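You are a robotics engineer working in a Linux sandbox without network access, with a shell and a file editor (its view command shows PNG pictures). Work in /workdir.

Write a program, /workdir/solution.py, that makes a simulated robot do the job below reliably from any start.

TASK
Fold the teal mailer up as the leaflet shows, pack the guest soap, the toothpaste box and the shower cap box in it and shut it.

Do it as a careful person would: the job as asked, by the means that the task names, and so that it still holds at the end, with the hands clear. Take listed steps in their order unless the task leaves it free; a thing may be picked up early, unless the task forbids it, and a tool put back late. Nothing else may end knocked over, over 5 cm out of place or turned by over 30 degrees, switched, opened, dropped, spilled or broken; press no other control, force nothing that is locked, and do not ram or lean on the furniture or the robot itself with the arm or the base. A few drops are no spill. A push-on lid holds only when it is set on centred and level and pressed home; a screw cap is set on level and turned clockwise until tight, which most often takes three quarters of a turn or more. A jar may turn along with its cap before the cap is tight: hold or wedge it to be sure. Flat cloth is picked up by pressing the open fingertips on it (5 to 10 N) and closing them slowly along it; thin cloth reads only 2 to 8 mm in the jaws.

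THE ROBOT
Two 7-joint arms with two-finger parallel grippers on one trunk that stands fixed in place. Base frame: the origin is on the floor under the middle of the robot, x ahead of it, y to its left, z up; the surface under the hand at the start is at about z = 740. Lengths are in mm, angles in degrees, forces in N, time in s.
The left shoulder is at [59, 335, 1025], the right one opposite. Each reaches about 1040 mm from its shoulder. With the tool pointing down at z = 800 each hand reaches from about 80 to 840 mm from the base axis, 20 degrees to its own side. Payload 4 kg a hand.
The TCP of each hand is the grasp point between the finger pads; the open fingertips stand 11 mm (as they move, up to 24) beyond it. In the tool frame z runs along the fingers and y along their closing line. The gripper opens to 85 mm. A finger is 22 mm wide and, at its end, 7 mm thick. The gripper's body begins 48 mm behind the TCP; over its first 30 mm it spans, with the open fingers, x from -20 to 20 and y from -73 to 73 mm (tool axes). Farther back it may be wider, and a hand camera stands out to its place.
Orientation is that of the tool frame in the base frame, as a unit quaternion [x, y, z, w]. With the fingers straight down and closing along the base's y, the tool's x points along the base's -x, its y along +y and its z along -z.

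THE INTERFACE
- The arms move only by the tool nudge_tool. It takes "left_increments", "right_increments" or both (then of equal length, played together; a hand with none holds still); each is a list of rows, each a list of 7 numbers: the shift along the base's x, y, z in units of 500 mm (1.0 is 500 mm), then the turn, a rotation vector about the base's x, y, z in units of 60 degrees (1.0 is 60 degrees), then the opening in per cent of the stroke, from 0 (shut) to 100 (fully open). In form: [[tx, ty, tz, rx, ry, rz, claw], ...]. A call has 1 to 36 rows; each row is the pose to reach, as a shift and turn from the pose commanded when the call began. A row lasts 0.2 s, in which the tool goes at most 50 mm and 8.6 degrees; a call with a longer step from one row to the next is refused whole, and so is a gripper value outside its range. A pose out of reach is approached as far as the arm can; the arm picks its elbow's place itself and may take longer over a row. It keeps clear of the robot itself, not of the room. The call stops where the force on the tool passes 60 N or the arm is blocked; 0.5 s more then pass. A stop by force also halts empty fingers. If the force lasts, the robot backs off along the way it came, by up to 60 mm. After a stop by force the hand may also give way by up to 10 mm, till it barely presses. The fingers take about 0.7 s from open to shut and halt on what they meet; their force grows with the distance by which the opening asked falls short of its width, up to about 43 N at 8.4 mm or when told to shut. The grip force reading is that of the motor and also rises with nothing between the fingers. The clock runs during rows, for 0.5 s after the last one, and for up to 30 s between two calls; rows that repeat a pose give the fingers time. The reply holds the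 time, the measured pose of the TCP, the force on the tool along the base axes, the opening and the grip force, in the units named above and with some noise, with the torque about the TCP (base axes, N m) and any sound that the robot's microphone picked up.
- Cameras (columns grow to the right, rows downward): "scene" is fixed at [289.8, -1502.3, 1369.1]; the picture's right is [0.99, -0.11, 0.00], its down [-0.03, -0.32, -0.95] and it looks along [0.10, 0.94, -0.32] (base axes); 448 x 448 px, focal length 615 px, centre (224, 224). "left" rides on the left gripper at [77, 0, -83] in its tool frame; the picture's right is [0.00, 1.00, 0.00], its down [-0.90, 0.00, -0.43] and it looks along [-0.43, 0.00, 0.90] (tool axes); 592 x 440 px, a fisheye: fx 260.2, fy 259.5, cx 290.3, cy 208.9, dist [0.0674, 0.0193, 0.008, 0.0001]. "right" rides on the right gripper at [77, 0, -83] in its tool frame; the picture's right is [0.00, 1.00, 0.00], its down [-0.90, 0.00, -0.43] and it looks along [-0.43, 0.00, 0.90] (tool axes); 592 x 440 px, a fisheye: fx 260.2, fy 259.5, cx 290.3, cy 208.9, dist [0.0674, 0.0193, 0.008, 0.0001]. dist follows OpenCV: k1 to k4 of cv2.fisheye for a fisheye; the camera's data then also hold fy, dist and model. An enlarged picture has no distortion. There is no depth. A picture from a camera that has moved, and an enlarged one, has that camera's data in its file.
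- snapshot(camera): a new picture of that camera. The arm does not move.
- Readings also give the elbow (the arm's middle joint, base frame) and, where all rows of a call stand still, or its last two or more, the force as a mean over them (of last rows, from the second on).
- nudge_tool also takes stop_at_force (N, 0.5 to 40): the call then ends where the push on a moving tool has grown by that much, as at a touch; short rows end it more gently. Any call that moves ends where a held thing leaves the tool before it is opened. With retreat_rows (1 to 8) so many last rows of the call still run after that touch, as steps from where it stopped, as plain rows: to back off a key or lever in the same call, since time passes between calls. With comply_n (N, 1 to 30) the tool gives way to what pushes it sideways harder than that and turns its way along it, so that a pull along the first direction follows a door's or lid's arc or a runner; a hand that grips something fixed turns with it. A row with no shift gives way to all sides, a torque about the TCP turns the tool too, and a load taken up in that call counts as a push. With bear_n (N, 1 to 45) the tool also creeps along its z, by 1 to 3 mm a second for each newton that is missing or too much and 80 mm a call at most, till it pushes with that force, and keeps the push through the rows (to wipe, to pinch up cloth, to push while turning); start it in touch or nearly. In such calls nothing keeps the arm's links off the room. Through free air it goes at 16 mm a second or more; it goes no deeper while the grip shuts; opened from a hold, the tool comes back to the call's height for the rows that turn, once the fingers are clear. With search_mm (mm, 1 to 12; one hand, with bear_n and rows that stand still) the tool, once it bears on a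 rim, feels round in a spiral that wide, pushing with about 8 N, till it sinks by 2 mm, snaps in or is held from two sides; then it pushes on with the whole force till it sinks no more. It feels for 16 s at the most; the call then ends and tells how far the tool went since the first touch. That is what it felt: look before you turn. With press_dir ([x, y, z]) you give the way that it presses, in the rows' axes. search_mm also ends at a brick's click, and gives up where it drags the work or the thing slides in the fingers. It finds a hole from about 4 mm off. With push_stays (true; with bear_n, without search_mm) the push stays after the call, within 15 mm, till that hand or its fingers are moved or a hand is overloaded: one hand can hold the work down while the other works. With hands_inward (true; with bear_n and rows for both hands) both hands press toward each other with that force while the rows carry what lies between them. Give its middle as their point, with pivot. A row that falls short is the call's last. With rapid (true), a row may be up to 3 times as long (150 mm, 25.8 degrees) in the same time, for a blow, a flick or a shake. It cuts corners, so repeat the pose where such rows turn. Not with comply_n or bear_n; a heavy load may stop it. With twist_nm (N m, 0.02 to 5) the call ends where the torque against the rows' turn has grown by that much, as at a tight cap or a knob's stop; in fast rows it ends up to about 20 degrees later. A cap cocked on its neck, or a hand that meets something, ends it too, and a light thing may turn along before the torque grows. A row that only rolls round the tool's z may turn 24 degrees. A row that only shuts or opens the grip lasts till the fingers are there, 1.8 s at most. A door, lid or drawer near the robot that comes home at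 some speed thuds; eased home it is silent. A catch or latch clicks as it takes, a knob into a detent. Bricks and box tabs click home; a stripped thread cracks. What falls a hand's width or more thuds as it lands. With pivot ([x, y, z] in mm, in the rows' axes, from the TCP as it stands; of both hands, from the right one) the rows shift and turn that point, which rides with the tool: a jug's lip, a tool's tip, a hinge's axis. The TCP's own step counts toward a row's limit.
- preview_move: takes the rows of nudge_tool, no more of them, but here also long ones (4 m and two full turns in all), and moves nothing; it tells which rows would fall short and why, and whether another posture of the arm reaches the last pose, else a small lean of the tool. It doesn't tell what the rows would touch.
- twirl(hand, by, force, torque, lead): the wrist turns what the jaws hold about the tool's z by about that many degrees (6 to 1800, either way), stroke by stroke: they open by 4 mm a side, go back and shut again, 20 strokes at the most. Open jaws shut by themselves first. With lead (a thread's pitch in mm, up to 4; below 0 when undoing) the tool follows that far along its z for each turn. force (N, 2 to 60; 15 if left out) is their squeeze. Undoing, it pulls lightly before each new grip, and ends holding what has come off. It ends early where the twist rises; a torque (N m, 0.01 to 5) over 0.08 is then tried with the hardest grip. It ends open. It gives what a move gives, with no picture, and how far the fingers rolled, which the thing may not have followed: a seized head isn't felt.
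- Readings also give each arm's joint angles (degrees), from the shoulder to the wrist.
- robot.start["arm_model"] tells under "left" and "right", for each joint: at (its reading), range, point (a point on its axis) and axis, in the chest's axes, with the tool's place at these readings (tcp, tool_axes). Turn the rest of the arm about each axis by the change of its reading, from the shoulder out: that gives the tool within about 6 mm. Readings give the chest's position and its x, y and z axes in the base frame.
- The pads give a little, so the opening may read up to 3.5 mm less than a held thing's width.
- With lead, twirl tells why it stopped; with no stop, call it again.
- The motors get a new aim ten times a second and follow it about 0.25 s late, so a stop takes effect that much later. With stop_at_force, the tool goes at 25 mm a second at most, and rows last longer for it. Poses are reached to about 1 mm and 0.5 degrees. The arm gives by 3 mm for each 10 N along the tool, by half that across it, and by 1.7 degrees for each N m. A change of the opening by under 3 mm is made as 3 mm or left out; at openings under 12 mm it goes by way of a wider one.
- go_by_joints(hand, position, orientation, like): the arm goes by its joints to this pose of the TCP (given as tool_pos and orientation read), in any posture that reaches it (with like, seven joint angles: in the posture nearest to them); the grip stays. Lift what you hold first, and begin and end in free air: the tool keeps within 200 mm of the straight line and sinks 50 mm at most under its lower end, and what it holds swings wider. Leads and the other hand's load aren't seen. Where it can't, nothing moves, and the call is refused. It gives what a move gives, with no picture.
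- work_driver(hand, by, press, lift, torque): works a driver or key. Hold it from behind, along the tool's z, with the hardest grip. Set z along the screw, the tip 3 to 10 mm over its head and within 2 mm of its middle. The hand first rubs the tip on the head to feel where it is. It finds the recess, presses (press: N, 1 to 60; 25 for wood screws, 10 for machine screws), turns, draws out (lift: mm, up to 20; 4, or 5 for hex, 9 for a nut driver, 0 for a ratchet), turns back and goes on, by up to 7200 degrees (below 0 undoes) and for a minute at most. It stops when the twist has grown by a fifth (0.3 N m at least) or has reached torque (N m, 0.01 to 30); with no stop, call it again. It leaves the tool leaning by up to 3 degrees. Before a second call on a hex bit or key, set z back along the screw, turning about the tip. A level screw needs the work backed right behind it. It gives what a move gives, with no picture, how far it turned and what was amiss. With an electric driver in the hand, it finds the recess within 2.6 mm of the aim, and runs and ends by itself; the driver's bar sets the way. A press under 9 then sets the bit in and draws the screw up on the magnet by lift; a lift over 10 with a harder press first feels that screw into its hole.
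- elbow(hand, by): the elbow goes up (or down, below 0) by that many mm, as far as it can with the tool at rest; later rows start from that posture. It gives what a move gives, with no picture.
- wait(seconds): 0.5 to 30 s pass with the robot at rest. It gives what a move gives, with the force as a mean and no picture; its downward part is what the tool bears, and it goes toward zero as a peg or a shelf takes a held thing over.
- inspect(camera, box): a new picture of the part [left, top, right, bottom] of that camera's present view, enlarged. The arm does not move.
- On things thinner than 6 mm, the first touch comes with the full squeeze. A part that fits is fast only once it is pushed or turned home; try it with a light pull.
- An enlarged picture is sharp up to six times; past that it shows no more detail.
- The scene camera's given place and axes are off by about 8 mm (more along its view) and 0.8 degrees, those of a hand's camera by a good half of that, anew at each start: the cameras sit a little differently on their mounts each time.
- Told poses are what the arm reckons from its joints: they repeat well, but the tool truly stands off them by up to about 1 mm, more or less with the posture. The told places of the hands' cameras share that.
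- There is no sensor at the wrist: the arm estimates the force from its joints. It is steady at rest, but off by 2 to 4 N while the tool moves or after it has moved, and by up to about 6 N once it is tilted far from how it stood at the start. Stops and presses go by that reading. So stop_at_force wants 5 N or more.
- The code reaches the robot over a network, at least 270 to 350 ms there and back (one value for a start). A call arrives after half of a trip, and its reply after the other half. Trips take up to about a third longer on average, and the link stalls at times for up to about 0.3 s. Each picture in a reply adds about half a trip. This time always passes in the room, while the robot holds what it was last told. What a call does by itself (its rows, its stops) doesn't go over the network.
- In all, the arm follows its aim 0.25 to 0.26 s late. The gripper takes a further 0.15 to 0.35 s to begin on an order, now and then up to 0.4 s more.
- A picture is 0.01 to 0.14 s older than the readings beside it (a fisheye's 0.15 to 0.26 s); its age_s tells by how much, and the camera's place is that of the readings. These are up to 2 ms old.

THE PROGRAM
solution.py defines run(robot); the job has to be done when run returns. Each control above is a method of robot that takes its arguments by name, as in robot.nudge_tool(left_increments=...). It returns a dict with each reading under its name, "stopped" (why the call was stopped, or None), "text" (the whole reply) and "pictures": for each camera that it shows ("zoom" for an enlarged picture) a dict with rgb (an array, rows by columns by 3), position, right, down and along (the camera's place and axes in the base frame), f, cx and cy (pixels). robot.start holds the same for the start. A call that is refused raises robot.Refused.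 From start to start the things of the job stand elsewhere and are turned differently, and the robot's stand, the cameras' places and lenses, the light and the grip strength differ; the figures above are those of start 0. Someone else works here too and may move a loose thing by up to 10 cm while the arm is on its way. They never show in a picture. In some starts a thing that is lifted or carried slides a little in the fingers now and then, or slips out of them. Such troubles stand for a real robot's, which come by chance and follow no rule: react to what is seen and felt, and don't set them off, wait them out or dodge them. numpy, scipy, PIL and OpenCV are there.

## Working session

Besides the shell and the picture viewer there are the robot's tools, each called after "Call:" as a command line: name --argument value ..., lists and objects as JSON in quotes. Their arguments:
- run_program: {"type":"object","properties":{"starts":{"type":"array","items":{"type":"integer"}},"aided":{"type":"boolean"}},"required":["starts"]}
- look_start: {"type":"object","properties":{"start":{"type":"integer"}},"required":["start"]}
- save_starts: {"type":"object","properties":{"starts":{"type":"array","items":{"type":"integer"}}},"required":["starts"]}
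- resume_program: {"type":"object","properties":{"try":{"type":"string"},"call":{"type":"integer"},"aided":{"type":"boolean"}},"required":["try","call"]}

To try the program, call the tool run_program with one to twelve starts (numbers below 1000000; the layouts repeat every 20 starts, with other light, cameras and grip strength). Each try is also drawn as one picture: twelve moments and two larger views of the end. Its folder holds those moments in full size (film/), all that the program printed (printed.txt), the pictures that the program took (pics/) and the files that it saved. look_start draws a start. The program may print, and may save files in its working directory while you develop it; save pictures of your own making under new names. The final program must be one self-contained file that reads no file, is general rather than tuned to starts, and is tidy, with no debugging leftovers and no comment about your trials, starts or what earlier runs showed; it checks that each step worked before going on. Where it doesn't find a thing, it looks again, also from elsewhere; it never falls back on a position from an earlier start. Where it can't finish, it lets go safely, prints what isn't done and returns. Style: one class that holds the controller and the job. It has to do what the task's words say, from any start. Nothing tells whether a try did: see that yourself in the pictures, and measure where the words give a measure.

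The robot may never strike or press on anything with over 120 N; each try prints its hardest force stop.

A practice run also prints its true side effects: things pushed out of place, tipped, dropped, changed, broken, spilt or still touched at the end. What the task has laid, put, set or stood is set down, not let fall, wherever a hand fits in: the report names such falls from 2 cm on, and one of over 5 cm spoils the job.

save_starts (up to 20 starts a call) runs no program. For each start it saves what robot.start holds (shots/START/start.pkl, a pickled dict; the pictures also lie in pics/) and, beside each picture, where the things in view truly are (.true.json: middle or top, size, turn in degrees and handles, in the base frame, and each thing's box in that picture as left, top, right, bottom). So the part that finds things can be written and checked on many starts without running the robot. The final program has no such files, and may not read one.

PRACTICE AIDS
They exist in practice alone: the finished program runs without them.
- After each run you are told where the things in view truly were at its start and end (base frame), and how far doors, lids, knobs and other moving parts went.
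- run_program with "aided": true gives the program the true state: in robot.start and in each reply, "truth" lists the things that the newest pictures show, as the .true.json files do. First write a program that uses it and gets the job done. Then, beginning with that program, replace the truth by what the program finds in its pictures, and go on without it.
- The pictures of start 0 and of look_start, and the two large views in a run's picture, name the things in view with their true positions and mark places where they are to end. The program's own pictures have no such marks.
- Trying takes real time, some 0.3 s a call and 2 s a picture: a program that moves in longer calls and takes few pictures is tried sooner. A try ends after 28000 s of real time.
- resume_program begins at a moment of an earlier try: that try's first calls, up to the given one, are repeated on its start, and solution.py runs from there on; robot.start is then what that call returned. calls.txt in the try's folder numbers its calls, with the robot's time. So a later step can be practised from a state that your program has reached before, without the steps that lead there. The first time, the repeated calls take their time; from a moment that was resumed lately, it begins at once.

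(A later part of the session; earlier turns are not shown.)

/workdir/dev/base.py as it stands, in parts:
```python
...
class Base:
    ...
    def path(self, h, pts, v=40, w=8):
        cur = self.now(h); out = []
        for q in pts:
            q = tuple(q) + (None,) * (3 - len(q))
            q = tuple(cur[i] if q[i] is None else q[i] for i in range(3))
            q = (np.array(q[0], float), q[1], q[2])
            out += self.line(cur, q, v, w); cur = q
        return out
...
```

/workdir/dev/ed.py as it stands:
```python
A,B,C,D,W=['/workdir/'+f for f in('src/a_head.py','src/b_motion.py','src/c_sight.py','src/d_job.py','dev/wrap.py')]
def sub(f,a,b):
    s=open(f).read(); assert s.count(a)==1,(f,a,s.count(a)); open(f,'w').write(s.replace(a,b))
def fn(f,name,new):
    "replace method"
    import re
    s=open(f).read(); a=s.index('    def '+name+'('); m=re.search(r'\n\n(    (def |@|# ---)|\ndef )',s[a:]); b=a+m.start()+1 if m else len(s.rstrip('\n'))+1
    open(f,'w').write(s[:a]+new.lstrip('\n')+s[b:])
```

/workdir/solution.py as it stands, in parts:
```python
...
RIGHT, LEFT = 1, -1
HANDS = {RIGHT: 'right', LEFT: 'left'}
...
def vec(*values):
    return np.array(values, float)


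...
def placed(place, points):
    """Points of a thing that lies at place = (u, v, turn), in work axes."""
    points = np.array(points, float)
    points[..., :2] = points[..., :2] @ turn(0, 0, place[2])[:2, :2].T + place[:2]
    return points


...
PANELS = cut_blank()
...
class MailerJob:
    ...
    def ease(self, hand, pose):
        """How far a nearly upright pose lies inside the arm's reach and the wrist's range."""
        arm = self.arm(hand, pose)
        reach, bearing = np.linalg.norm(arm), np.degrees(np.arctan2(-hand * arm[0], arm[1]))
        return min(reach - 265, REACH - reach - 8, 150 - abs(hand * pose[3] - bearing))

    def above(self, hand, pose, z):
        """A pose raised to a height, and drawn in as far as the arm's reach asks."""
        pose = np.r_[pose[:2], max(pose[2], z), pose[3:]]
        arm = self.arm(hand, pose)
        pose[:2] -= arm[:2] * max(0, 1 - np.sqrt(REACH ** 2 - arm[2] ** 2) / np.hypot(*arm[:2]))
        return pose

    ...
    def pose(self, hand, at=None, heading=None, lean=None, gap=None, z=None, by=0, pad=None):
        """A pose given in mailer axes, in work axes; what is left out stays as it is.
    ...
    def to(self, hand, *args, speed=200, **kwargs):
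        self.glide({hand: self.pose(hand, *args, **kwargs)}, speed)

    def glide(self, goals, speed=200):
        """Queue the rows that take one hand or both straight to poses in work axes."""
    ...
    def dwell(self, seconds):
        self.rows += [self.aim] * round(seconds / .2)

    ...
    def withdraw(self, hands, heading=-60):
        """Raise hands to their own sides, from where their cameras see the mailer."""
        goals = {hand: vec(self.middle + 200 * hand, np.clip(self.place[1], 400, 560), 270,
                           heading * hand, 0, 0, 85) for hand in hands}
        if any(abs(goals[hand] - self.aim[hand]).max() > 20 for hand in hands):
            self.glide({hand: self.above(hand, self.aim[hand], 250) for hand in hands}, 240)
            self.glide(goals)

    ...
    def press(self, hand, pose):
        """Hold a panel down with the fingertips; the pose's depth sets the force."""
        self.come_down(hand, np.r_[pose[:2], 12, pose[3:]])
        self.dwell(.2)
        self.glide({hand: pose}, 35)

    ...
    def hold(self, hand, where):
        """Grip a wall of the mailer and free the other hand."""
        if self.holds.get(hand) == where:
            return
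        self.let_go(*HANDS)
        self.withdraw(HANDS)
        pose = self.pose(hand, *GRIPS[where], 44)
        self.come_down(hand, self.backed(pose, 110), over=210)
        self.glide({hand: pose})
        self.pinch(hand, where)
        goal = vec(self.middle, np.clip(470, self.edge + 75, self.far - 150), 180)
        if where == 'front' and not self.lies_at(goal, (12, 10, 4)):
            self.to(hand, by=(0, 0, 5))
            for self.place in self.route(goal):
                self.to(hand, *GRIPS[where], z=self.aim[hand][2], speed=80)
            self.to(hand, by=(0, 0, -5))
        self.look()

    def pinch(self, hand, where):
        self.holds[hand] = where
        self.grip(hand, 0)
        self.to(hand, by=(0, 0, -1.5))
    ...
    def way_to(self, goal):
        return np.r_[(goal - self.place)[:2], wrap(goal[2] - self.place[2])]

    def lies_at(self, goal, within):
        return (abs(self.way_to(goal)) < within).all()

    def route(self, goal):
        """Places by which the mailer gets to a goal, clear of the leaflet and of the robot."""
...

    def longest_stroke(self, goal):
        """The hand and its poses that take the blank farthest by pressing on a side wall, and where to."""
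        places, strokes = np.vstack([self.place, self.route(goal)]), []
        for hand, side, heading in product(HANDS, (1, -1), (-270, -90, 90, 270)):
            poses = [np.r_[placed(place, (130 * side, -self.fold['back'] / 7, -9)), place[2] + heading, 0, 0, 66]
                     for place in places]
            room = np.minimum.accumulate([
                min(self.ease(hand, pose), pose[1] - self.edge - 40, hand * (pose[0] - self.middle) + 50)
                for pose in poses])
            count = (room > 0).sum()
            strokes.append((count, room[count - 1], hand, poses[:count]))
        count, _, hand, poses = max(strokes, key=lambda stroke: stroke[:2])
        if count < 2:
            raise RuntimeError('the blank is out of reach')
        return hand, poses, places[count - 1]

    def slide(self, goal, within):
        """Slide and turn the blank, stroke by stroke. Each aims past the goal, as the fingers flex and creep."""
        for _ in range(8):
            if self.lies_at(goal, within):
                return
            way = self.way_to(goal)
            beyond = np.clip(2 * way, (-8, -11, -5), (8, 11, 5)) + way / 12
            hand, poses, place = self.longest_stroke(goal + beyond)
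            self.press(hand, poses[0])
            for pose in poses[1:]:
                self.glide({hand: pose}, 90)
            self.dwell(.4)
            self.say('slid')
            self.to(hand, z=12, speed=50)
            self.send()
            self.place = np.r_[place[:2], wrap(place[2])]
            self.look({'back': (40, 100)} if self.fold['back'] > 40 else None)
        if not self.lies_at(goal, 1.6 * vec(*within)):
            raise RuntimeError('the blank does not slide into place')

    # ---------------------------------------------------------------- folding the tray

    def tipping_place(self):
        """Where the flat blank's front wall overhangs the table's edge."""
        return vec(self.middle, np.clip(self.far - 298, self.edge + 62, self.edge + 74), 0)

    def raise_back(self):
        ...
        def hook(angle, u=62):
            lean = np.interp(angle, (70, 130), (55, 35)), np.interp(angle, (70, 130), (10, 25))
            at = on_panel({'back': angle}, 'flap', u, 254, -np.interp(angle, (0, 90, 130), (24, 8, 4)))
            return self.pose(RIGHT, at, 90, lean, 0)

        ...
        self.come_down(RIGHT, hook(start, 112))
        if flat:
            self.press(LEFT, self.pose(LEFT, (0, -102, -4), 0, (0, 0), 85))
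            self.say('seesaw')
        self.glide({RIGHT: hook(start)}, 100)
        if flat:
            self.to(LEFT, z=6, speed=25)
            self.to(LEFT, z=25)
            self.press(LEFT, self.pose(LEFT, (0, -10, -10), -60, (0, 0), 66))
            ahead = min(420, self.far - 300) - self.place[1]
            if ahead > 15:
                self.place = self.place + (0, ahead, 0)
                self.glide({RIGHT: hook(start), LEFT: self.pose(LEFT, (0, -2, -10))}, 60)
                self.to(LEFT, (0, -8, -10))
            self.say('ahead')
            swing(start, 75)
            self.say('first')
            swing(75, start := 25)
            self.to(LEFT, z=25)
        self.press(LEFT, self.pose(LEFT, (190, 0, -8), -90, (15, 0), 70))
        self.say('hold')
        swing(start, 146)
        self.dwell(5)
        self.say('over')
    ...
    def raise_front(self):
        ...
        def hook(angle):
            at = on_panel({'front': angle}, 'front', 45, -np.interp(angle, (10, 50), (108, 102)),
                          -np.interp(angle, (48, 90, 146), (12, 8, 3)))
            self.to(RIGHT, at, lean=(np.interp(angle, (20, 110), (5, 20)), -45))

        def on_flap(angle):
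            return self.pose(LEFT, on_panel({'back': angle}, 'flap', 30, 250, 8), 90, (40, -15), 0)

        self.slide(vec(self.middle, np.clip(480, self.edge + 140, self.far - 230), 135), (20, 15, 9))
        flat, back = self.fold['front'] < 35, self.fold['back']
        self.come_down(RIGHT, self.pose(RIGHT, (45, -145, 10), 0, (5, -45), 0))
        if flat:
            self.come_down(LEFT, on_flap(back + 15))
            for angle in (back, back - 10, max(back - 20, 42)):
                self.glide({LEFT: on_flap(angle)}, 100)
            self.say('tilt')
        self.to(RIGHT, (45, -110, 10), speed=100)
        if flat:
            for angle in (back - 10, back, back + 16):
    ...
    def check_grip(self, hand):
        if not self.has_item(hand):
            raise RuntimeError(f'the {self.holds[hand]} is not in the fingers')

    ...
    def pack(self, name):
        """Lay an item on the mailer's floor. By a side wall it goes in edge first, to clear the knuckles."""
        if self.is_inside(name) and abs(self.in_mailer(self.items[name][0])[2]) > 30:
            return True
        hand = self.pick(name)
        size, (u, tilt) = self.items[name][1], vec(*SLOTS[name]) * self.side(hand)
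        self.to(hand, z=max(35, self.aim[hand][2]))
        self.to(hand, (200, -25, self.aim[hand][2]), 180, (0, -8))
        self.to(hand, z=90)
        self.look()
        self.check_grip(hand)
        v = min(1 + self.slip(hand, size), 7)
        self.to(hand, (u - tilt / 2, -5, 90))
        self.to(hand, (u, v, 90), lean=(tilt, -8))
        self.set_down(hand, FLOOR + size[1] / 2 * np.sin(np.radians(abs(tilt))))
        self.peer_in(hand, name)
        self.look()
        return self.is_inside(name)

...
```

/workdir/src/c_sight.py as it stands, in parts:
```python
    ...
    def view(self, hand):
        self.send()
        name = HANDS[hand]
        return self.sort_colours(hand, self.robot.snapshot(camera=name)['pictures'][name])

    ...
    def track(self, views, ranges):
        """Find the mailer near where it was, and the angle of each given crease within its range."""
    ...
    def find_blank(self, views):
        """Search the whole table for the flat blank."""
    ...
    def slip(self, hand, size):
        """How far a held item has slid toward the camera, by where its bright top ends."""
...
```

```bash
cd /workdir && dev/mk say=1
```

```text
(no output)
```

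Call:
run_program --starts '[9,13,16,18]' --aided true

```text
start 9: the program ran to its end; ended at 512 s after 177 calls; force stops 0; side effects: none; picture: runs/035_start9/film.png
truly, at the start (base frame, mm): teal mailer middle [401.0, -63.0, 741.0], turned -121.0 degrees; guest soap middle [548.0, 254.0, 749.0], turned 45.0 degrees; teal mailer inside top [404.0, -65.0, 743.0], turned -121.0 degrees; toothpaste box middle [441.0, -486.0, 749.0], turned -68.0 degrees; shower cap box middle [309.0, 205.0, 748.0], turned -104.0 degrees; teal mailer left front ear middle [390.0, 82.0, 741.0], turned to -0.0 degrees (shut 90.0, open 0.0); teal mailer left inner wall middle [504.0, 107.0, 741.0], turned to 0.0 degrees (shut 90.0, open 0.0); teal mailer left wall top middle [486.0, 78.0, 741.0], turned to 0.0 degrees (shut 90.0, open 0.0); teal mailer right back ear middle [412.0, -209.0, 741.0], turned to 0.0 degrees (shut 90.0, open 0.0); teal mailer left outer wall middle [468.0, 48.0, 741.0], turned to -0.0 degrees (shut 90.0, open 0.0); teal mailer right outer wall middle [333.0, -175.0, 741.0], turned to -0.0 degrees (shut 90.0, open 0.0); teal mailer right lid wing middle [490.0, -246.0, 741.0], turned to 0.0 degrees (shut 90.0, open 0.0); teal mailer back wall middle [475.0, -108.0, 741.0], turned to -0.0 degrees (shut 90.0, open 0.0); teal mailer right wall top middle [315.0, -204.0, 741.0], turned to 0.0 degrees (shut 90.0, open 0.0); teal mailer right inner wall middle [298.0, -234.0, 741.0], turned to 0.0 degrees (shut 90.0, open 0.0); teal mailer lid middle [547.0, -152.0, 741.0], turned to -0.0 degrees (shut 90.0, open 0.0)
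truly, at the end (base frame, mm): teal mailer middle [401.0, -18.0, 742.0], turned -90.0 degrees; guest soap middle [558.0, 352.0, 749.0], turned 0.0 degrees; teal mailer inside top [405.0, -18.0, 743.0], turned -90.0 degrees; toothpaste box middle [441.0, -486.0, 749.0], turned -68.0 degrees; shower cap box middle [562.0, 452.0, 748.0], turned 0.0 degrees; teal mailer left inner wall middle [402.0, 181.0, 742.0], turned to 0.1 degrees (shut 90.0, open 0.0); teal mailer right inner wall middle [401.0, -217.0, 742.0], turned to 0.0 degrees (shut 90.0, open 0.0); teal mailer left wall top middle [402.0, 147.0, 742.0], turned to -0.1 degrees (shut 90.0, open 0.0); teal mailer right wall top middle [401.0, -183.0, 742.0], turned to 0.3 degrees (shut 90.0, open 0.0); teal mailer left outer wall middle [402.0, 112.0, 742.0], turned to 0.0 degrees (shut 90.0, open 0.0); teal mailer right outer wall middle [401.0, -148.0, 742.0], turned to 0.1 degrees (shut 90.0, open 0.0); teal mailer left back ear middle [486.0, 101.0, 742.0], turned to 0.1 degrees (shut 90.0, open 0.0); teal mailer right back ear middle [486.0, -137.0, 742.0], turned to 0.1 degrees (shut 90.0, open 0.0); teal mailer left front ear middle [317.0, 101.0, 742.0], turned to 0.1 degrees (shut 90.0, open 0.0); teal mailer right front ear middle [316.0, -136.0, 742.0], turned to 0.1 degrees (shut 90.0, open 0.0); teal mailer left lid wing middle [572.0, 92.0, 742.0], turned to 0.0 degrees (shut 90.0, open 0.0)
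truly, parts that move: teal mailer left front ear turns from 90 (shut) to 0 (open) degrees: -0 at the start, -0 to 0.1 on the way, 0.1 at the end; teal mailer left inner wall turns from 90 (shut) to 0 (open) degrees: 0 at the start, 0 to 0.2 on the way, 0.1 at the end; teal mailer left wall top turns from 90 (shut) to 0 (open) degrees: 0 at the start, -0.1 to 0.9 on the way, -0.1 at the end; teal mailer right back ear turns from 90 (shut) to 0 (open) degrees: 0 at the start, 0 to 0.1 on the way, 0.1 at the end; teal mailer left outer wall turns from 90 (shut) to 0 (open) degrees: -0 at the start, -0 to 0.1 on the way, 0 at the end; teal mailer right outer wall turns from 90 (shut) to 0 (open) degrees: -0 at the start, -0 to 0.2 on the way, 0.1 at the end; teal mailer right lid wing turns from 90 (shut) to 0 (open) degrees: 0 at the start, 0 to 0.1 on the way, 0.1 at the end; teal mailer back wall turns from 90 (shut) to 0 (open) degrees: -0 at the start, -0.6 to 4 on the way, 0 at the end

start 13: the program ran to its end; ended at 1136 s after 415 calls; force stops 0; side effects: none; picture: runs/035_start13/film.png
truly, at the start (base frame, mm): teal mailer middle [622.0, 151.0, 741.0], turned 133.0 degrees; guest soap middle [556.0, 440.0, 749.0], turned 161.0 degrees; teal mailer inside top [619.0, 148.0, 743.0], turned 133.0 degrees; toothpaste box middle [467.0, -282.0, 749.0], turned -172.0 degrees; shower cap box middle [736.0, 379.0, 748.0], turned 71.0 degrees; teal mailer right inner wall middle [486.0, 296.0, 741.0], turned to 0.0 degrees (shut 90.0, open 0.0); teal mailer tuck flap middle [438.0, -21.0, 741.0], turned to -0.0 degrees (shut 90.0, open 0.0); teal mailer right wall top middle [509.0, 271.0, 741.0], turned to 0.0 degrees (shut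 90.0, open 0.0); teal mailer right outer wall middle [533.0, 246.0, 741.0], turned to -0.0 degrees (shut 90.0, open 0.0); teal mailer right back ear middle [479.0, 180.0, 741.0], turned to 0.0 degrees (shut 90.0, open 0.0); teal mailer lid middle [497.0, 34.0, 741.0], turned to -0.0 degrees (shut 90.0, open 0.0); teal mailer right lid wing middle [422.0, 115.0, 741.0], turned to 0.0 degrees (shut 90.0, open 0.0); teal mailer right front ear middle [602.0, 295.0, 741.0], turned to -0.0 degrees (shut 90.0, open 0.0); teal mailer left lid wing middle [572.0, -46.0, 741.0], turned to 0.0 degrees (shut 90.0, open 0.0); teal mailer back wall middle [559.0, 92.0, 741.0], turned to -0.0 degrees (shut 90.0, open 0.0); teal mailer front wall middle [684.0, 209.0, 741.0], turned to 0.0 degrees (shut 90.0, open 0.0)
truly, at the end (base frame, mm): teal mailer left wall top middle [474.0, -126.0, 804.0], turned to 92.1 degrees (shut 90.0, open 0.0); teal mailer right wall top middle [467.0, 64.0, 804.0], turned to 92.8 degrees (shut 90.0, open 0.0); teal mailer left outer wall middle [474.0, -129.0, 773.0], turned to 89.6 degrees (shut 90.0, open 0.0); teal mailer right outer wall middle [467.0, 67.0, 773.0], turned to 89.6 degrees (shut 90.0, open 0.0); teal mailer left lid wing middle [473.0, -114.0, 779.0], turned to 99.0 degrees (shut 90.0, open 0.0); teal mailer right lid wing middle [466.0, 52.0, 779.0], turned to 98.8 degrees (shut 90.0, open 0.0); teal mailer left inner wall middle [474.0, -122.0, 773.0], turned to 87.2 degrees (shut 90.0, open 0.0); teal mailer right inner wall middle [467.0, 60.0, 773.0], turned to 86.5 degrees (shut 90.0, open 0.0); teal mailer lid middle [470.0, -31.0, 802.0], turned to 91.3 degrees (shut 90.0, open 0.0); teal mailer back wall middle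 [417.0, -33.0, 773.0], turned to 91.2 degrees (shut 90.0, open 0.0); teal mailer front wall middle [525.0, -29.0, 773.0], turned to 89.2 degrees (shut 90.0, open 0.0)
truly, parts that move: teal mailer right inner wall turns from 90 (shut) to 0 (open) degrees: 0 at the start, 0 to 109 on the way, 86.5 at the end; teal mailer tuck flap turns from 90 (shut) to 0 (open) degrees: -0 at the start, -0 to 134.5 on the way, 88.3 at the end; teal mailer right wall top turns from 90 (shut) to 0 (open) degrees: 0 at the start, 0 to 98.2 on the way, 92.8 at the end; teal mailer right outer wall turns from 90 (shut) to 0 (open) degrees: -0 at the start, -0.4 to 90.4 on the way, 89.6 at the end; teal mailer right back ear turns from 90 (shut) to 0 (open) degrees: 0 at the start, -7.1 to 164.3 on the way, 89.5 at the end; teal mailer lid turns from 90 (shut) to 0 (open) degrees: -0 at the start, -1.3 to 91.3 on the way, 91.3 at the end; teal mailer right lid wing turns from 90 (shut) to 0 (open) degrees: 0 at the start, 0 to 169.2 on the way, 98.8 at the end; teal mailer right front ear turns from 90 (shut) to 0 (open) degrees: -0 at the start, -24.8 to 161 on the way, 89.5 at the end

start 16: the program ran to its end; ended at 669 s after 227 calls; force stops 0; side effects: none; picture: runs/035_start16/film.png
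truly, at the start (base frame, mm): teal mailer middle [564.0, -80.0, 741.0], turned -85.0 degrees; guest soap middle [512.0, 222.0, 749.0], turned 129.0 degrees; teal mailer inside top [568.0, -79.0, 743.0], turned -85.0 degrees; toothpaste box middle [547.0, -421.0, 749.0], turned 103.0 degrees; shower cap box middle [728.0, 238.0, 748.0], turned 96.0 degrees; teal mailer right front ear middle [489.0, -205.0, 741.0], turned to -0.0 degrees (shut 90.0, open 0.0); teal mailer right outer wall middle [574.0, -209.0, 741.0], turned to -0.0 degrees (shut 90.0, open 0.0); teal mailer right wall top middle [577.0, -244.0, 741.0], turned to 0.0 degrees (shut 90.0, open 0.0); teal mailer front wall middle [478.0, -86.0, 741.0], turned to 0.0 degrees (shut 90.0, open 0.0); teal mailer right inner wall middle [580.0, -278.0, 741.0], turned to 0.0 degrees (shut 90.0, open 0.0); teal mailer right back ear middle [658.0, -191.0, 741.0], turned to 0.0 degrees (shut 90.0, open 0.0); teal mailer left inner wall middle [548.0, 119.0, 741.0], turned to 0.0 degrees (shut 90.0, open 0.0); teal mailer back wall middle [650.0, -73.0, 741.0], turned to -0.0 degrees (shut 90.0, open 0.0); teal mailer left wall top middle [551.0, 85.0, 741.0], turned to 0.0 degrees (shut 90.0, open 0.0); teal mailer left outer wall middle [554.0, 50.0, 741.0], turned to -0.0 degrees (shut 90.0, open 0.0); teal mailer left front ear middle [470.0, 32.0, 741.0], turned to -0.0 degrees (shut 90.0, open 0.0)
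truly, at the end (base frame, mm): teal mailer left wall top middle [483.0, -126.0, 804.0], turned to 92.0 degrees (shut 90.0, open 0.0); teal mailer right wall top middle [468.0, 64.0, 805.0], turned to 89.4 degrees (shut 90.0, open 0.0); teal mailer left outer wall middle [483.0, -129.0, 773.0], turned to 89.6 degrees (shut 90.0, open 0.0); teal mailer left lid wing middle [481.0, -114.0, 779.0], turned to 98.1 degrees (shut 90.0, open 0.0); teal mailer right outer wall middle [467.0, 68.0, 773.0], turned to 89.6 degrees (shut 90.0, open 0.0); teal mailer right lid wing middle [468.0, 52.0, 779.0], turned to 99.2 degrees (shut 90.0, open 0.0); teal mailer right inner wall middle [468.0, 61.0, 774.0], turned to 89.9 degrees (shut 90.0, open 0.0); teal mailer lid middle [475.0, -31.0, 802.0], turned to 91.3 degrees (shut 90.0, open 0.0); teal mailer back wall middle [421.0, -35.0, 773.0], turned to 91.2 degrees (shut 90.0, open 0.0); teal mailer front wall middle [530.0, -26.0, 773.0], turned to 89.2 degrees (shut 90.0, open 0.0)
truly, parts that move: teal mailer right front ear turns from 90 (shut) to 0 (open) degrees: -0 at the start, -29.2 to 163.1 on the way, 89.5 at the end; teal mailer right outer wall turns from 90 (shut) to 0 (open) degrees: -0 at the start, -0 to 90.4 on the way, 89.6 at the end; teal mailer right wall top turns from 90 (shut) to 0 (open) degrees: 0 at the start, 0 to 98.4 on the way, 89.4 at the end; teal mailer front wall turns from 90 (shut) to 0 (open) degrees: 0 at the start, -3.8 to 147.4 on the way, 89.2 at the end; teal mailer right inner wall turns from 90 (shut) to 0 (open) degrees: 0 at the start, 0 to 110 on the way, 89.9 at the end; teal mailer right back ear turns from 90 (shut) to 0 (open) degrees: 0 at the start, -6.2 to 160.4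 on the way, 89.5 at the end; teal mailer left inner wall turns from 90 (shut) to 0 (open) degrees: 0 at the start, 0 to 109.8 on the way, 87.4 at the end; teal mailer back wall turns from 90 (shut) to 0 (open) degrees: -0 at the start, -0.7 to 91.2 on the way, 91.2 at the end

start 18: the program ran to its end; ended at 145 s after 78 calls; force stops 0; side effects: none; picture: runs/035_start18/film.png
truly, at the start (base frame, mm): teal mailer middle [459.0, -61.0, 741.0], turned 165.0 degrees; guest soap middle [427.0, 230.0, 749.0], turned 73.0 degrees; teal mailer inside top [458.0, -65.0, 743.0], turned 165.0 degrees; toothpaste box middle [302.0, -388.0, 749.0], turned 5.0 degrees; shower cap box middle [516.0, 204.0, 748.0], turned 35.0 degrees; teal mailer left lid wing middle [522.0, -254.0, 741.0], turned to 0.0 degrees (shut 90.0, open 0.0); teal mailer left back ear middle [552.0, -173.0, 741.0], turned to 0.0 degrees (shut 90.0, open 0.0); teal mailer back wall middle [437.0, -144.0, 741.0], turned to -0.0 degrees (shut 90.0, open 0.0); teal mailer lid middle [415.0, -226.0, 741.0], turned to -0.0 degrees (shut 90.0, open 0.0); teal mailer left outer wall middle [585.0, -94.0, 741.0], turned to -0.0 degrees (shut 90.0, open 0.0); teal mailer tuck flap middle [394.0, -304.0, 741.0], turned to -0.0 degrees (shut 90.0, open 0.0); teal mailer left wall top middle [618.0, -103.0, 741.0], turned to 0.0 degrees (shut 90.0, open 0.0); teal mailer left inner wall middle [651.0, -112.0, 741.0], turned to 0.0 degrees (shut 90.0, open 0.0); teal mailer right lid wing middle [309.0, -198.0, 741.0], turned to 0.0 degrees (shut 90.0, open 0.0); teal mailer right back ear middle [322.0, -112.0, 741.0], turned to 0.0 degrees (shut 90.0, open 0.0); teal mailer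 left front ear middle [596.0, -10.0, 741.0], turned to -0.0 degrees (shut 90.0, open 0.0)
truly, at the end (base frame, mm): teal mailer middle [380.0, -47.0, 741.0], turned -141.0 degrees; guest soap middle [558.0, 352.0, 749.0], turned 0.0 degrees; teal mailer inside top [382.0, -50.0, 743.0], turned -141.0 degrees; toothpaste box middle [302.0, -388.0, 749.0], turned 5.0 degrees; shower cap box middle [535.0, 448.0, 748.0], turned 0.0 degrees; teal mailer right lid wing middle [400.0, -249.0, 742.0], turned to 0.0 degrees (shut 90.0, open 0.0); teal mailer right back ear middle [340.0, -187.0, 742.0], turned to 0.0 degrees (shut 90.0, open 0.0); teal mailer left front ear middle [419.0, 94.0, 742.0], turned to 0.0 degrees (shut 90.0, open 0.0); teal mailer lid middle [486.0, -180.0, 741.0], turned to -0.0 degrees (shut 90.0, open 0.0); teal mailer back wall middle [433.0, -114.0, 742.0], turned to 0.0 degrees (shut 90.0, open 0.0); teal mailer tuck flap middle [537.0, -243.0, 742.0], turned to 0.0 degrees (shut 90.0, open 0.0); teal mailer right outer wall middle [278.0, -128.0, 741.0], turned to -0.0 degrees (shut 90.0, open 0.0); teal mailer left wall top middle [508.0, 56.0, 742.0], turned to 0.0 degrees (shut 90.0, open 0.0); teal mailer left outer wall middle [481.0, 35.0, 742.0], turned to 0.0 degrees (shut 90.0, open 0.0); teal mailer left inner wall middle [535.0, 78.0, 742.0], turned to 0.0 degrees (shut 90.0, open 0.0); teal mailer right wall top middle [251.0, -150.0, 742.0], turned to 0.4 degrees (shut 90.0, open 0.0)
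truly, parts that move: teal mailer left lid wing turns from 90 (shut) to 0 (open) degrees: 0 at the start, 0 to 0 on the way, 0 at the end; teal mailer left back ear turns from 90 (shut) to 0 (open) degrees: 0 at the start, 0 to 0 on the way, 0 at the end; teal mailer back wall turns from 90 (shut) to 0 (open) degrees: -0 at the start, -0 to -0 on the way, 0 at the end; teal mailer lid turns from 90 (shut) to 0 (open) degrees: -0 at the start, -0 to -0 on the way, -0 at the end; teal mailer left outer wall turns from 90 (shut) to 0 (open) degrees: -0 at the start, -0 to -0 on the way, 0 at the end; teal mailer tuck flap turns from 90 (shut) to 0 (open) degrees: -0 at the start, -0 to -0 on the way, 0 at the end; teal mailer left wall top turns from 90 (shut) to 0 (open) degrees: 0 at the start, 0 to 0 on the way, 0 at the end; teal mailer left inner wall turns from 90 (shut) to 0 (open) degrees: 0 at the start, 0 to 0 on the way, 0 at the end
```

```bash
cd /workdir; dev/lg 9 2 2 24 | tail -16; dev/lg 18 2 2 22; grep -hE "^(STEP|Trouble|Not)" runs/035_start13/log.txt | cut -c1-130; grep -hE "^(Trouble|Not)|\?" runs/035_start16/log.txt | cut -c1-100 | head -20
```

```text
 slid #60 L(115,-15,2) F(9,4,23) w69 g9
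 look #66 (39,280,2) err(0.7,-0.2,-0.1)
 slid #68 L(139,33,2) F(-2,-9,23) w69 g10
 look #74 (24,297,-4) err(0.8,0.2,0.4)
 slid #76 R(139,5,1) F(9,4,26) w69 g10
 look #82 (35,288,1) err(1.1,0.1,0.3)
 ?84 right elbow (383,-595,1075) q (-38,84,-62,82,13,53,89)
 seesaw #84 R(113,255,12) F(4,1,3) w0 g34 L(0,-102,-3) F(-1,0,4) w85 g0 tilt10
 ?85 right elbow (455,-476,1033) q (-19,90,-63,45,10,71,90)
 ahead #85 R(61,254,12) F(0,1,2) w0 g34 L(-4,-9,2) F(-4,0,21) w68 g8
 ?86 right elbow (366,-557,1203) q (-35,66,-70,83,5,60,75)
 first #86 R(63,116,192) F(4,3,3) w0 g33 L(-4,-10,2) F(-4,0,20) w68 g9
 ?87 right elbow (446,-490,1076) q (-21,84,-64,50,9,71,86)
 hold #87 R(62,243,68) F(2,-1,1) w0 g34 L(189,-3,3) F(-4,0,24) w73 g10
 over #89 R(62,-109,117) F(4,2,2) w0 g34 L(189,3,2) F(0,-1,18) w73 g8
 look #93 (27,404,4) err(-0.0,0.1,-0.3)
== runs/035_start18 00:18
STEP 2 raise the back wall #33 t=55 real=41
 slid #35 R(-135,124,-7) F(4,0,8) w70 g4
 look #40 FAILED (130,383,63) mis0.184 err(82.5,3.5,114.0)
 look #43 FAILED (76,326,30) mis0.265 err(28.6,-54.0,80.6) flap=0/16 o+=-0/-13 t+=0/14 w+=0/12 fe-=0/-38 o-=0/127 t-=0/15 i-=0/-5
 look #47 FAILED (119,384,60) mis0.165 err(72.0,4.5,111.2) back=0/-10 flap=0/46 be+=0/25 o+=-0/7 t+=0/-12 w+=0/-76 fe-=0/9 o-=0/5 t-=0/23 i-=0/112
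Trouble while trying to raise the back wall: the mailer does not look as expected
 look #50 FAILED (133,384,64) mis0.184 err(86.1,3.7,114.8)
 look #53 FAILED (70,325,29) mis0.265 err(23.1,-55.3,80.4) back=0/-4 flap=0/15 o+=-0/-5 w+=0/7 o-=0/130 t-=0/6
 look #57 FAILED (76,320,32) mis0.262 err(28.8,-59.7,82.7) front=0/20 back=0/-23 lid=-0/23 flap=0/16 be+=0/6 o+=-0/-11 w+=0/18 o-=0/129 t-=0/15 i-=0/-8
Trouble while trying to raise the back wall: the mailer does not look as expected
 look #60 FAILED (132,385,63) mis0.186 err(85.1,4.8,114.4)
 look #63 FAILED (72,326,29) mis0.267 err(24.7,-54.4,80.4) flap=0/14 o+=-0/-7 t+=0/6 w+=0/9 o-=0/129 t-=0/12 i-=0/-5
 look #67 FAILED (120,388,60) mis0.170 err(72.9,8.2,111.0) back=0/-9 flap=0/52 be+=0/25 o+=-0/8 t+=0/-14 w+=0/125 fe-=0/16 o-=0/11 t-=0/101 i-=0/11
Trouble while trying to raise the back wall: the mailer does not look as expected
 look #70 FAILED (133,384,64) mis0.184 err(86.4,3.7,114.8)
 look #73 FAILED (78,326,30) mis0.267 err(30.5,-53.9,80.6) front=0/22 lid=-0/-7 flap=0/20 o+=-0/-16 t+=0/17 w+=0/15 o-=0/126 t-=0/14
 look #77 FAILED (124,388,61) mis0.171 err(76.8,8.5,111.8) back=0/-12 flap=0/48 be+=0/31 o+=-0/11 t+=0/-5 w+=0/126 fe-=0/31 o-=0/13 t-=0/94 i-=0/18
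Trouble while trying to raise the back wall: the mailer does not look as expected
Not done: raise the back wall, raise the front wall, fold the first ears in, fold the other ears in, raise the first side wall, raise the other side wall, lock the first 
END #78 t=145 real=123 00:03:13
STEP 0 find the mailer and the items #0 t=0 real=0
STEP 1 make room for folding #12 t=15 real=13
STEP 2 raise the back wall #24 t=39 real=29
Trouble while trying to raise the back wall: the blank does not slide into place
Trouble while trying to raise the back wall: the blank does not slide into place
Trouble while trying to raise the back wall: the blank does not slide into place
STEP 3 raise the front wall #268 t=656 real=417
STEP 4 fold the first ears in #291 t=737 real=484
STEP 5 fold the other ears in #300 t=774 real=543
STEP 6 raise the first side wall #308 t=813 real=604
STEP 7 raise the other side wall #312 t=829 real=634
STEP 8 lock the first side wall #318 t=854 real=672
STEP 9 lock the other side wall #329 t=894 real=729
STEP 10 pack the guest soap #340 t=934 real=777
STEP 11 pack the toothpaste box #355 t=964 real=799
STEP 12 pack the shower cap box #370 t=993 real=821
STEP 13 fold the tuck flap #388 t=1029 real=850
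STEP 14 fold the first lid wing #394 t=1051 real=883
STEP 15 fold the other lid wing #398 t=1071 real=917
STEP 16 shut the lid #405 t=1104 real=959
Trouble while trying to make room for folding: stopped in row 8 (left hand): the held thing left the
   ?63 right elbow (462,-447,1063) q (-15,85,-34,35,-19,81,102)
   ?64 right elbow (468,-423,1067) q (-12,85,-35,37,-20,77,101)
   ?66 right elbow (457,-435,1115) q (-14,78,-36,44,-20,76,98)
   ?87 right elbow (423,-525,1109) q (-27,79,-58,68,18,71,112)
   ?88 left elbow (416,306,1248) q (5,59,-45,39,4,117,98)
   ?90 right elbow (424,-520,1117) q (-26,78,-58,74,17,66,110)
   ?91 right elbow (399,-551,1141) q (-32,75,-62,102,19,32,108)
   ?141 right force (-8,-2,33)
Trouble while trying to pack the guest soap: stopped in row 6 (left hand): the held thing left the t
   ?217 right elbow (404,-238,1250) q (16,58,-13,28,2,118,-21)
```

```bash
cd /workdir && grep survey runs/035_start{9,13,16,18}/log.txt | sed 's/.*edge/edge/'; dev/lg 13 2 2 30 | sed 's/ err.*//' | paste - - | cut -c1-110; dev/lg 9 2 2 10 | sed 's/ err.*//'| paste - -; dev/lg 16 1 1 20;  dev/lg 16 10 10 20
```

```text
edge 212.0 far 752.0 mid 30.0 cpu2
edge 368.0 far 848.0 mid 30.0 cpu2
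edge 368.0 far 932.0 mid 30.0 cpu2
edge 216.0 far 744.0 mid 30.0 cpu2
== runs/035_start13 00:18	STEP 2 raise the back wall #24 t=39 real=29
 slid #26 L(88,177,2) F(8,2,20) w69 g10	 look #31 (-7,375,-35)
 slid #33 L(109,11,2) F(2,5,20) w69 g7	 look #39 (16,391,-25)
 slid #41 L(121,6,1) F(4,5,16) w69 g6	 look #47 (28,403,-18)
 slid #49 L(129,3,1) F(2,2,16) w69 g7	 look #55 (30,407,-16)
 slid #57 L(133,2,1) F(1,2,19) w68 g8	 look #63 (30,407,-16)
 slid #65 L(133,2,2) F(1,1,20) w69 g8	 look #71 (30,408,-15)
 slid #73 L(133,1,2) F(-1,3,20) w69 g9	 look #79 (33,415,-13)
 slid #81 L(139,-2,2) F(-1,-1,21) w68 g10	 look #87 (32,415,-13)
Trouble while trying to raise the back wall: the blank does not slide into place	 look #90 (32,414,-13)
 slid #92 L(138,-1,2) F(-1,1,21) w69 g8	 look #98 (31,415,-12)
 slid #100 L(135,0,2) F(-1,1,20) w69 g9	 look #106 (31,415,-12)
 slid #108 L(134,1,1) F(0,0,22) w69 g9	 look #114 (31,416,-12)
 slid #116 L(133,1,2) F(1,0,19) w69 g8	 look #122 (31,418,-11)
 slid #124 L(134,1,2) F(-1,2,23) w70 g9	 look #130 (32,421,-10)
 slid #132 L(136,0,2) F(-2,-1,23) w69 g10	
== runs/035_start9 00:18	STEP 2 raise the back wall #34 t=63 real=47
 slid #36 R(129,-53,1) F(10,-5,23) w68 g9	 look #42 (22,337,-17)
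 ?44 right elbow (262,-221,1377) q (30,33,-8,139,38,8,22)	 slid #44 R(150,-1,2) F(10,2,24) w69 g9
 look #50 (34,307,-6)	 slid #52 R(120,-3,1) F(10,-5,26) w69 g9
 look #58 (25,293,-1)	 slid #60 L(115,-15,2) F(9,4,23) w69 g9
 look #66 (39,280,2)	
== runs/035_start16 00:18
STEP 1 make room for folding #12 t=13 real=13
 item #15 soap (-222,511,39) err(-0.2,-0.5,-0.3) z0/0
 item #17 soap (-222,511,40) err(0.0,-1.0,0.8) z0/0
 picked #18 L(305,-28,26) F(-1,0,-2) w44 g17
 look #22 (79,564,5) err(-1.4,-0.0,-0.2)
 item #24 soap (-286,534,63) err(-0.7,-1.4,-1.0) z0/0
 item #26 soap (-285,536,65) err(-0.0,0.5,0.9) z0/0
 picked #27 L(365,1,26) F(-1,0,-2) w44 g17
 set #29 L(429,32,3) F(-1,-1,2) w44 g17
 item #31 soap (-352,560,89) err(-0.5,0.5,-0.8) z0/0
 item #33 cap (-238,727,8) err(0.1,-0.6,2.1) z-1/0
 item #35 cap (-238,727,186) err(0.0,-1.0,0.0) z-1/0
 picked #36 L(301,189,26) F(-1,0,-1) w41 g15
 set #38 L(523,64,3) F(0,-1,1) w41 g14
 item #40 cap (-449,584,92) err(-1.0,-0.5,2.2) z-1/0
 look #43 (78,564,5) err(-1.5,-0.0,-0.2)
 item #43 soap (-354,559,89) err(-1.5,-1.0,-0.8) z0/0
 item #43 cap None
 item #43 toothpaste (423,547,14) err(1.9,0.4,1.0) z0/0
== runs/035_start16 00:18
STEP 10 pack the guest soap #146 t=456 real=487
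 item #148 soap (-352,562,88) err(-0.5,2.0,-1.5) z0/0
 item #150 soap (-352,561,90) err(-0.5,1.0,0.0) z0/0
 picked #151 L(381,-101,27) F(-2,0,-1) w44 g20
 item #154 soap (-312,546,93) err(-1.0,0.0,2.0) z0/0
 item #156 soap (-312,548,92) err(-0.5,1.5,0.5) z0/0
 picked #157 L(341,-85,26) F(-1,0,-2) w44 g17
 look #159 (32,475,183) err(-0.4,-0.3,1.1)
 set #162 L(-47,-3,14) F(-2,0,0) w44 g18
 item #164 soap (79,477,96) err(-1.0,-2.0,2.0) z3/3
 look #167 (33,476,183) err(0.7,0.8,0.5)
```

```bash
cd /workdir && cat > /tmp/e.py <<'EOF'
import sys; sys.path.insert(0,'dev')
from ed import *
fn(D,'longest_stroke','''
    def longest_stroke(self, goal):
        """The poses of both hands that take the blank farthest by pressing on it, and where to."""
        places = np.vstack([self.place, self.route(goal)])
        spots = list(product((-115, -60, 0, 60, 115), (-85, -30) if self.fold['back'] > 20 else (-85, -30, 80, 175)))
        tracks = {hand: [] for hand in HANDS}
        for hand, spot in product(HANDS, spots):
            poses = vec(*(np.r_[placed(place, (*spot, -4)), -60 * hand, 0, 0, 0] for place in places))
            tracks[hand].append((poses, [min(self.ease(hand, pose), pose[1] - self.edge - 15) for pose in poses]))
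        strokes = []
        for (right, right_room), (left, left_room) in product(*tracks.values()):
            u, v = (right - left).T[:2]
            room = np.minimum.accumulate(np.min([right_room, left_room, u, 4 * (np.hypot(u, v) - 215)], axis=0))
            count = (room > 0).sum()
            strokes.append((count, room[count - 1], right[:count], left[:count]))
        count, _, *poses = max(strokes, key=lambda stroke: stroke[:2])
        if count < 2:
            raise RuntimeError('the blank is out of reach')
        return [dict(zip(HANDS, pair)) for pair in zip(*poses)], places[count - 1]
''')
fn(D,'slide','''
    def slide(self, goal, within):
        """Slide and turn the blank, stroke by stroke. Each aims past the goal, as the fingers flex and creep."""
        def lifted(poses, z):
            return {hand: self.above(hand, pose, z) for hand, pose in poses.items()}

        for _ in range(6):
            if self.lies_at(goal, within):
                return
            way = self.way_to(goal)
            stroke, place = self.longest_stroke(goal + np.clip(way, (-3, -3, -1), (3, 3, 1)) + way / 30)
            self.withdraw(HANDS)
            for z in (250, 50, 12):
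                self.glide(lifted(stroke[0], z))
            self.glide(stroke[0], 35)
            for poses in stroke:
                self.glide(poses, 90)
            self.dwell(.4)
            self.place = place
            #> slid
            self.glide(lifted(stroke[-1], 15), 50)
            self.look({'back': (40, 100)} if self.fold['back'] > 20 else None)
        if not self.lies_at(goal, 1.6 * vec(*within)):
            raise RuntimeError('the blank does not slide into place')
''')
sub(D,'''            self.press(LEFT, self.pose(LEFT, (0, -10, -10), -60, (0, 0), 66))
            ahead = min(420, self.far - 300) - self.place[1]
            if ahead > 15:
                self.place = self.place + (0, ahead, 0)
                self.glide({RIGHT: hook(start), LEFT: self.pose(LEFT, (0, -2, -10))}, 60)
                self.to(LEFT, (0, -8, -10))
            #> ahead
''','''            ahead = min(410, self.far - 305) - self.place[1]
            if ahead > 30:
                self.press(LEFT, self.pose(LEFT, (0, 80, -4), -60, (0, 0), 66))
                self.place = self.place + (0, ahead, 0)
                self.glide({RIGHT: hook(start), LEFT: self.pose(LEFT, (0, 90, -4))}, 60)
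                #> ahead
                self.look(hands=[LEFT])
                self.glide({RIGHT: hook(start)}, 30)
            self.press(LEFT, self.pose(LEFT, (0, -10, -8), -60, (0, 0), 66))
''')
sub(D,'''        self.slide(vec(self.middle, np.clip(480, self.edge + 140, self.far - 230), 135), (20, 15, 9))
        flat, back = self.fold['front'] < 35, self.fold['back']
''','''        flat = self.fold['front'] < 35
        if flat:
            self.slide(vec(self.middle, np.clip(480, self.edge + 140, self.far - 230), 130), (20, 15, 7))
        back = self.fold['back']
''')
fn(C,'look','''
    def look(self, ranges=None, hands=HANDS):
        """Find the mailer again with the free hands' cameras, if need be from other sides."""
        hands = [hand for hand in hands if hand not in self.holds]
        place, fold, ranges, self.views = self.place, self.fold, ranges or {}, []
        for heading in (-60, 0, -120):
            self.withdraw(hands, heading)
            self.views += [self.view(hand) for hand in hands]
            self.fold = dict(fold)
            if heading == 0 and fold['back'] < 20:
                self.find_blank(self.views)
            elif heading != -60:
                ranges = {**{name: (0, 120) for name in PANELS if name != 'base'}, **ranges}
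            if self.track(self.views, ranges):
                return
            self.place, self.fold = place, fold
        raise RuntimeError('the mailer does not look as expected')
''')
sub(D,'''        self.to(hand, z=90)
        self.look()
        self.check_grip(hand)
        v = min(1 + self.slip(hand, size), 7)
''','''        self.look()
        self.check_grip(hand)
        v = min(1 + self.slip(hand, size), 7)
        self.to(hand, z=90)
''')
EOF
python3 /tmp/e.py && tail -3 src/c_sight.py && dev/mk say=1 last=3 && python3 -c "import ast;ast.parse(open('solution.py').read())"
```

```text
            self.place, self.fold = place, fold
        raise RuntimeError('the mailer does not look as expected')
```

Call:
run_program --starts '[13,18]' --aided true

```text
start 13: the program ran to its end; ended at 214 s after 85 calls; force stops 0; side effects: none; picture: runs/036_start13/film.png
truly, at the start (base frame, mm): teal mailer middle [622.0, 151.0, 741.0], turned 133.0 degrees; guest soap middle [556.0, 440.0, 749.0], turned 161.0 degrees; teal mailer inside top [619.0, 148.0, 743.0], turned 133.0 degrees; toothpaste box middle [467.0, -282.0, 749.0], turned -172.0 degrees; shower cap box middle [736.0, 379.0, 748.0], turned 71.0 degrees; teal mailer right inner wall middle [486.0, 296.0, 741.0], turned to 0.0 degrees (shut 90.0, open 0.0); teal mailer tuck flap middle [438.0, -21.0, 741.0], turned to -0.0 degrees (shut 90.0, open 0.0); teal mailer right wall top middle [509.0, 271.0, 741.0], turned to 0.0 degrees (shut 90.0, open 0.0); teal mailer right outer wall middle [533.0, 246.0, 741.0], turned to -0.0 degrees (shut 90.0, open 0.0); teal mailer right back ear middle [479.0, 180.0, 741.0], turned to 0.0 degrees (shut 90.0, open 0.0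); teal mailer lid middle [497.0, 34.0, 741.0], turned to -0.0 degrees (shut 90.0, open 0.0); teal mailer right lid wing middle [422.0, 115.0, 741.0], turned to 0.0 degrees (shut 90.0, open 0.0); teal mailer right front ear middle [602.0, 295.0, 741.0], turned to -0.0 degrees (shut 90.0, open 0.0); teal mailer left lid wing middle [572.0, -46.0, 741.0], turned to 0.0 degrees (shut 90.0, open 0.0); teal mailer back wall middle [559.0, 92.0, 741.0], turned to -0.0 degrees (shut 90.0, open 0.0); teal mailer front wall middle [684.0, 209.0, 741.0], turned to 0.0 degrees (shut 90.0, open 0.0)
truly, at the end (base frame, mm): teal mailer middle [454.0, -31.0, 741.0], turned -71.0 degrees; guest soap middle [556.0, 440.0, 749.0], turned 161.0 degrees; teal mailer inside top [458.0, -29.0, 743.0], turned -71.0 degrees; toothpaste box middle [562.0, -408.0, 749.0], turned -180.0 degrees; shower cap box middle [736.0, 379.0, 748.0], turned 71.0 degrees; teal mailer left lid wing middle [497.0, 101.0, 854.0], turned to -0.0 degrees (shut 90.0, open 0.0); teal mailer tuck flap middle [550.0, 3.0, 932.0], turned to 1.4 degrees (shut 90.0, open 0.0); teal mailer right lid wing middle [570.0, -107.0, 854.0], turned to 0.0 degrees (shut 90.0, open 0.0); teal mailer lid middle [533.0, -3.0, 854.0], turned to 2.2 degrees (shut 90.0, open 0.0); teal mailer left back ear middle [474.0, 103.0, 770.0], turned to -1.0 degrees (shut 90.0, open 0.0); teal mailer right inner wall middle [520.0, -218.0, 743.0], turned to 1.0 degrees (shut 90.0, open 0.0); teal mailer left inner wall middle [388.0, 157.0, 742.0], turned to 0.3 degrees (shut 90.0, open 0.0); teal mailer right wall top middle [509.0, -186.0, 742.0], turned to 0.8 degrees (shut 90.0, open 0.0); teal mailer left wall top middle [400.0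, 125.0, 742.0], turned to 0.0 degrees (shut 90.0, open 0.0); teal mailer right front ear middle [414.0, -171.0, 742.0], turned to 0.0 degrees (shut 90.0, open 0.0); teal mailer right back ear middle [553.0, -122.0, 770.0], turned to -1.1 degrees (shut 90.0, open 0.0)
truly, parts that move: teal mailer right inner wall turns from 90 (shut) to 0 (open) degrees: 0 at the start, 0 to 1.2 on the way, 1 at the end; teal mailer tuck flap turns from 90 (shut) to 0 (open) degrees: -0 at the start, -0 to 2.3 on the way, 1.4 at the end; teal mailer right wall top turns from 90 (shut) to 0 (open) degrees: 0 at the start, 0 to 1.1 on the way, 0.8 at the end; teal mailer right outer wall turns from 90 (shut) to 0 (open) degrees: -0 at the start, -0.3 to -0 on the way, 0 at the end; teal mailer right back ear turns from 90 (shut) to 0 (open) degrees: 0 at the start, -1.1 to 0.1 on the way, -1.1 at the end; teal mailer lid turns from 90 (shut) to 0 (open) degrees: -0 at the start, -0.2 to 13.4 on the way, 2.2 at the end; teal mailer right lid wing turns from 90 (shut) to 0 (open) degrees: 0 at the start, 0 to 0.2 on the way, 0 at the end; teal mailer right front ear turns from 90 (shut) to 0 (open) degrees: -0 at the start, -0 to 0.1 on the way, 0 at the end

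start 18: the program ran to its end; ended at 368 s after 121 calls; force stops 0; side effects: none; picture: runs/036_start18/film.png
truly, at the start (base frame, mm): teal mailer middle [459.0, -61.0, 741.0], turned 165.0 degrees; guest soap middle [427.0, 230.0, 749.0], turned 73.0 degrees; teal mailer inside top [458.0, -65.0, 743.0], turned 165.0 degrees; toothpaste box middle [302.0, -388.0, 749.0], turned 5.0 degrees; shower cap box middle [516.0, 204.0, 748.0], turned 35.0 degrees; teal mailer left lid wing middle [522.0, -254.0, 741.0], turned to 0.0 degrees (shut 90.0, open 0.0); teal mailer left back ear middle [552.0, -173.0, 741.0], turned to 0.0 degrees (shut 90.0, open 0.0); teal mailer back wall middle [437.0, -144.0, 741.0], turned to -0.0 degrees (shut 90.0, open 0.0); teal mailer lid middle [415.0, -226.0, 741.0], turned to -0.0 degrees (shut 90.0, open 0.0); teal mailer left outer wall middle [585.0, -94.0, 741.0], turned to -0.0 degrees (shut 90.0, open 0.0); teal mailer tuck flap middle [394.0, -304.0, 741.0], turned to -0.0 degrees (shut 90.0, open 0.0); teal mailer left wall top middle [618.0, -103.0, 741.0], turned to 0.0 degrees (shut 90.0, open 0.0); teal mailer left inner wall middle [651.0, -112.0, 741.0], turned to 0.0 degrees (shut 90.0, open 0.0); teal mailer right lid wing middle [309.0, -198.0, 741.0], turned to 0.0 degrees (shut 90.0, open 0.0); teal mailer right back ear middle [322.0, -112.0, 741.0], turned to 0.0 degrees (shut 90.0, open 0.0); teal mailer left front ear middle [596.0, -10.0, 741.0], turned to -0.0 degrees (shut 90.0, open 0.0)
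truly, at the end (base frame, mm): teal mailer middle [410.0, -39.0, 742.0], turned -82.0 degrees; guest soap middle [558.0, 352.0, 749.0], turned -1.0 degrees; teal mailer inside top [414.0, -38.0, 743.0], turned -82.0 degrees; toothpaste box middle [302.0, -388.0, 749.0], turned 5.0 degrees; shower cap box middle [560.0, 452.0, 748.0], turned 1.0 degrees; teal mailer left inner wall middle [382.0, 158.0, 742.0], turned to 0.1 degrees (shut 90.0, open 0.0); teal mailer right inner wall middle [438.0, -236.0, 742.0], turned to -0.0 degrees (shut 90.0, open 0.0); teal mailer right wall top middle [433.0, -202.0, 742.0], turned to 0.0 degrees (shut 90.0, open 0.0); teal mailer left wall top middle [386.0, 125.0, 742.0], turned to -0.1 degrees (shut 90.0, open 0.0); teal mailer right outer wall middle [428.0, -167.0, 742.0], turned to 0.0 degrees (shut 90.0, open 0.0); teal mailer left outer wall middle [391.0, 90.0, 742.0], turned to 0.0 degrees (shut 90.0, open 0.0); teal mailer right front ear middle [343.0, -168.0, 742.0], turned to 0.1 degrees (shut 90.0, open 0.0); teal mailer left back ear middle [477.0, 91.0, 742.0], turned to 0.1 degrees (shut 90.0, open 0.0); teal mailer right back ear middle [510.0, -145.0, 742.0], turned to 0.1 degrees (shut 90.0, open 0.0); teal mailer left front ear middle [309.0, 67.0, 742.0], turned to 0.0 degrees (shut 90.0, open 0.0); teal mailer left lid wing middle [563.0, 95.0, 742.0], turned to 0.0 degrees (shut 90.0, open 0.0)
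truly, parts that move: teal mailer left lid wing turns from 90 (shut) to 0 (open) degrees: 0 at the start, 0 to 0.1 on the way, 0 at the end; teal mailer left back ear turns from 90 (shut) to 0 (open) degrees: 0 at the start, 0 to 0.1 on the way, 0.1 at the end; teal mailer back wall turns from 90 (shut) to 0 (open) degrees: -0 at the start, -0.8 to -0 on the way, -0 at the end; teal mailer lid turns from 90 (shut) to 0 (open) degrees: -0 at the start, -0 to -0 on the way, 0 at the end; teal mailer left outer wall turns from 90 (shut) to 0 (open) degrees: -0 at the start, -0 to -0 on the way, 0 at the end; teal mailer tuck flap turns from 90 (shut) to 0 (open) degrees: -0 at the start, -0 to 1 on the way, -0 at the end; teal mailer left wall top turns from 90 (shut) to 0 (open) degrees: 0 at the start, -0.2 to 0 on the way, -0.1 at the end; teal mailer left inner wall turns from 90 (shut) to 0 (open) degrees: 0 at the start, 0 to 0.2 on the way, 0.1 at the end
```

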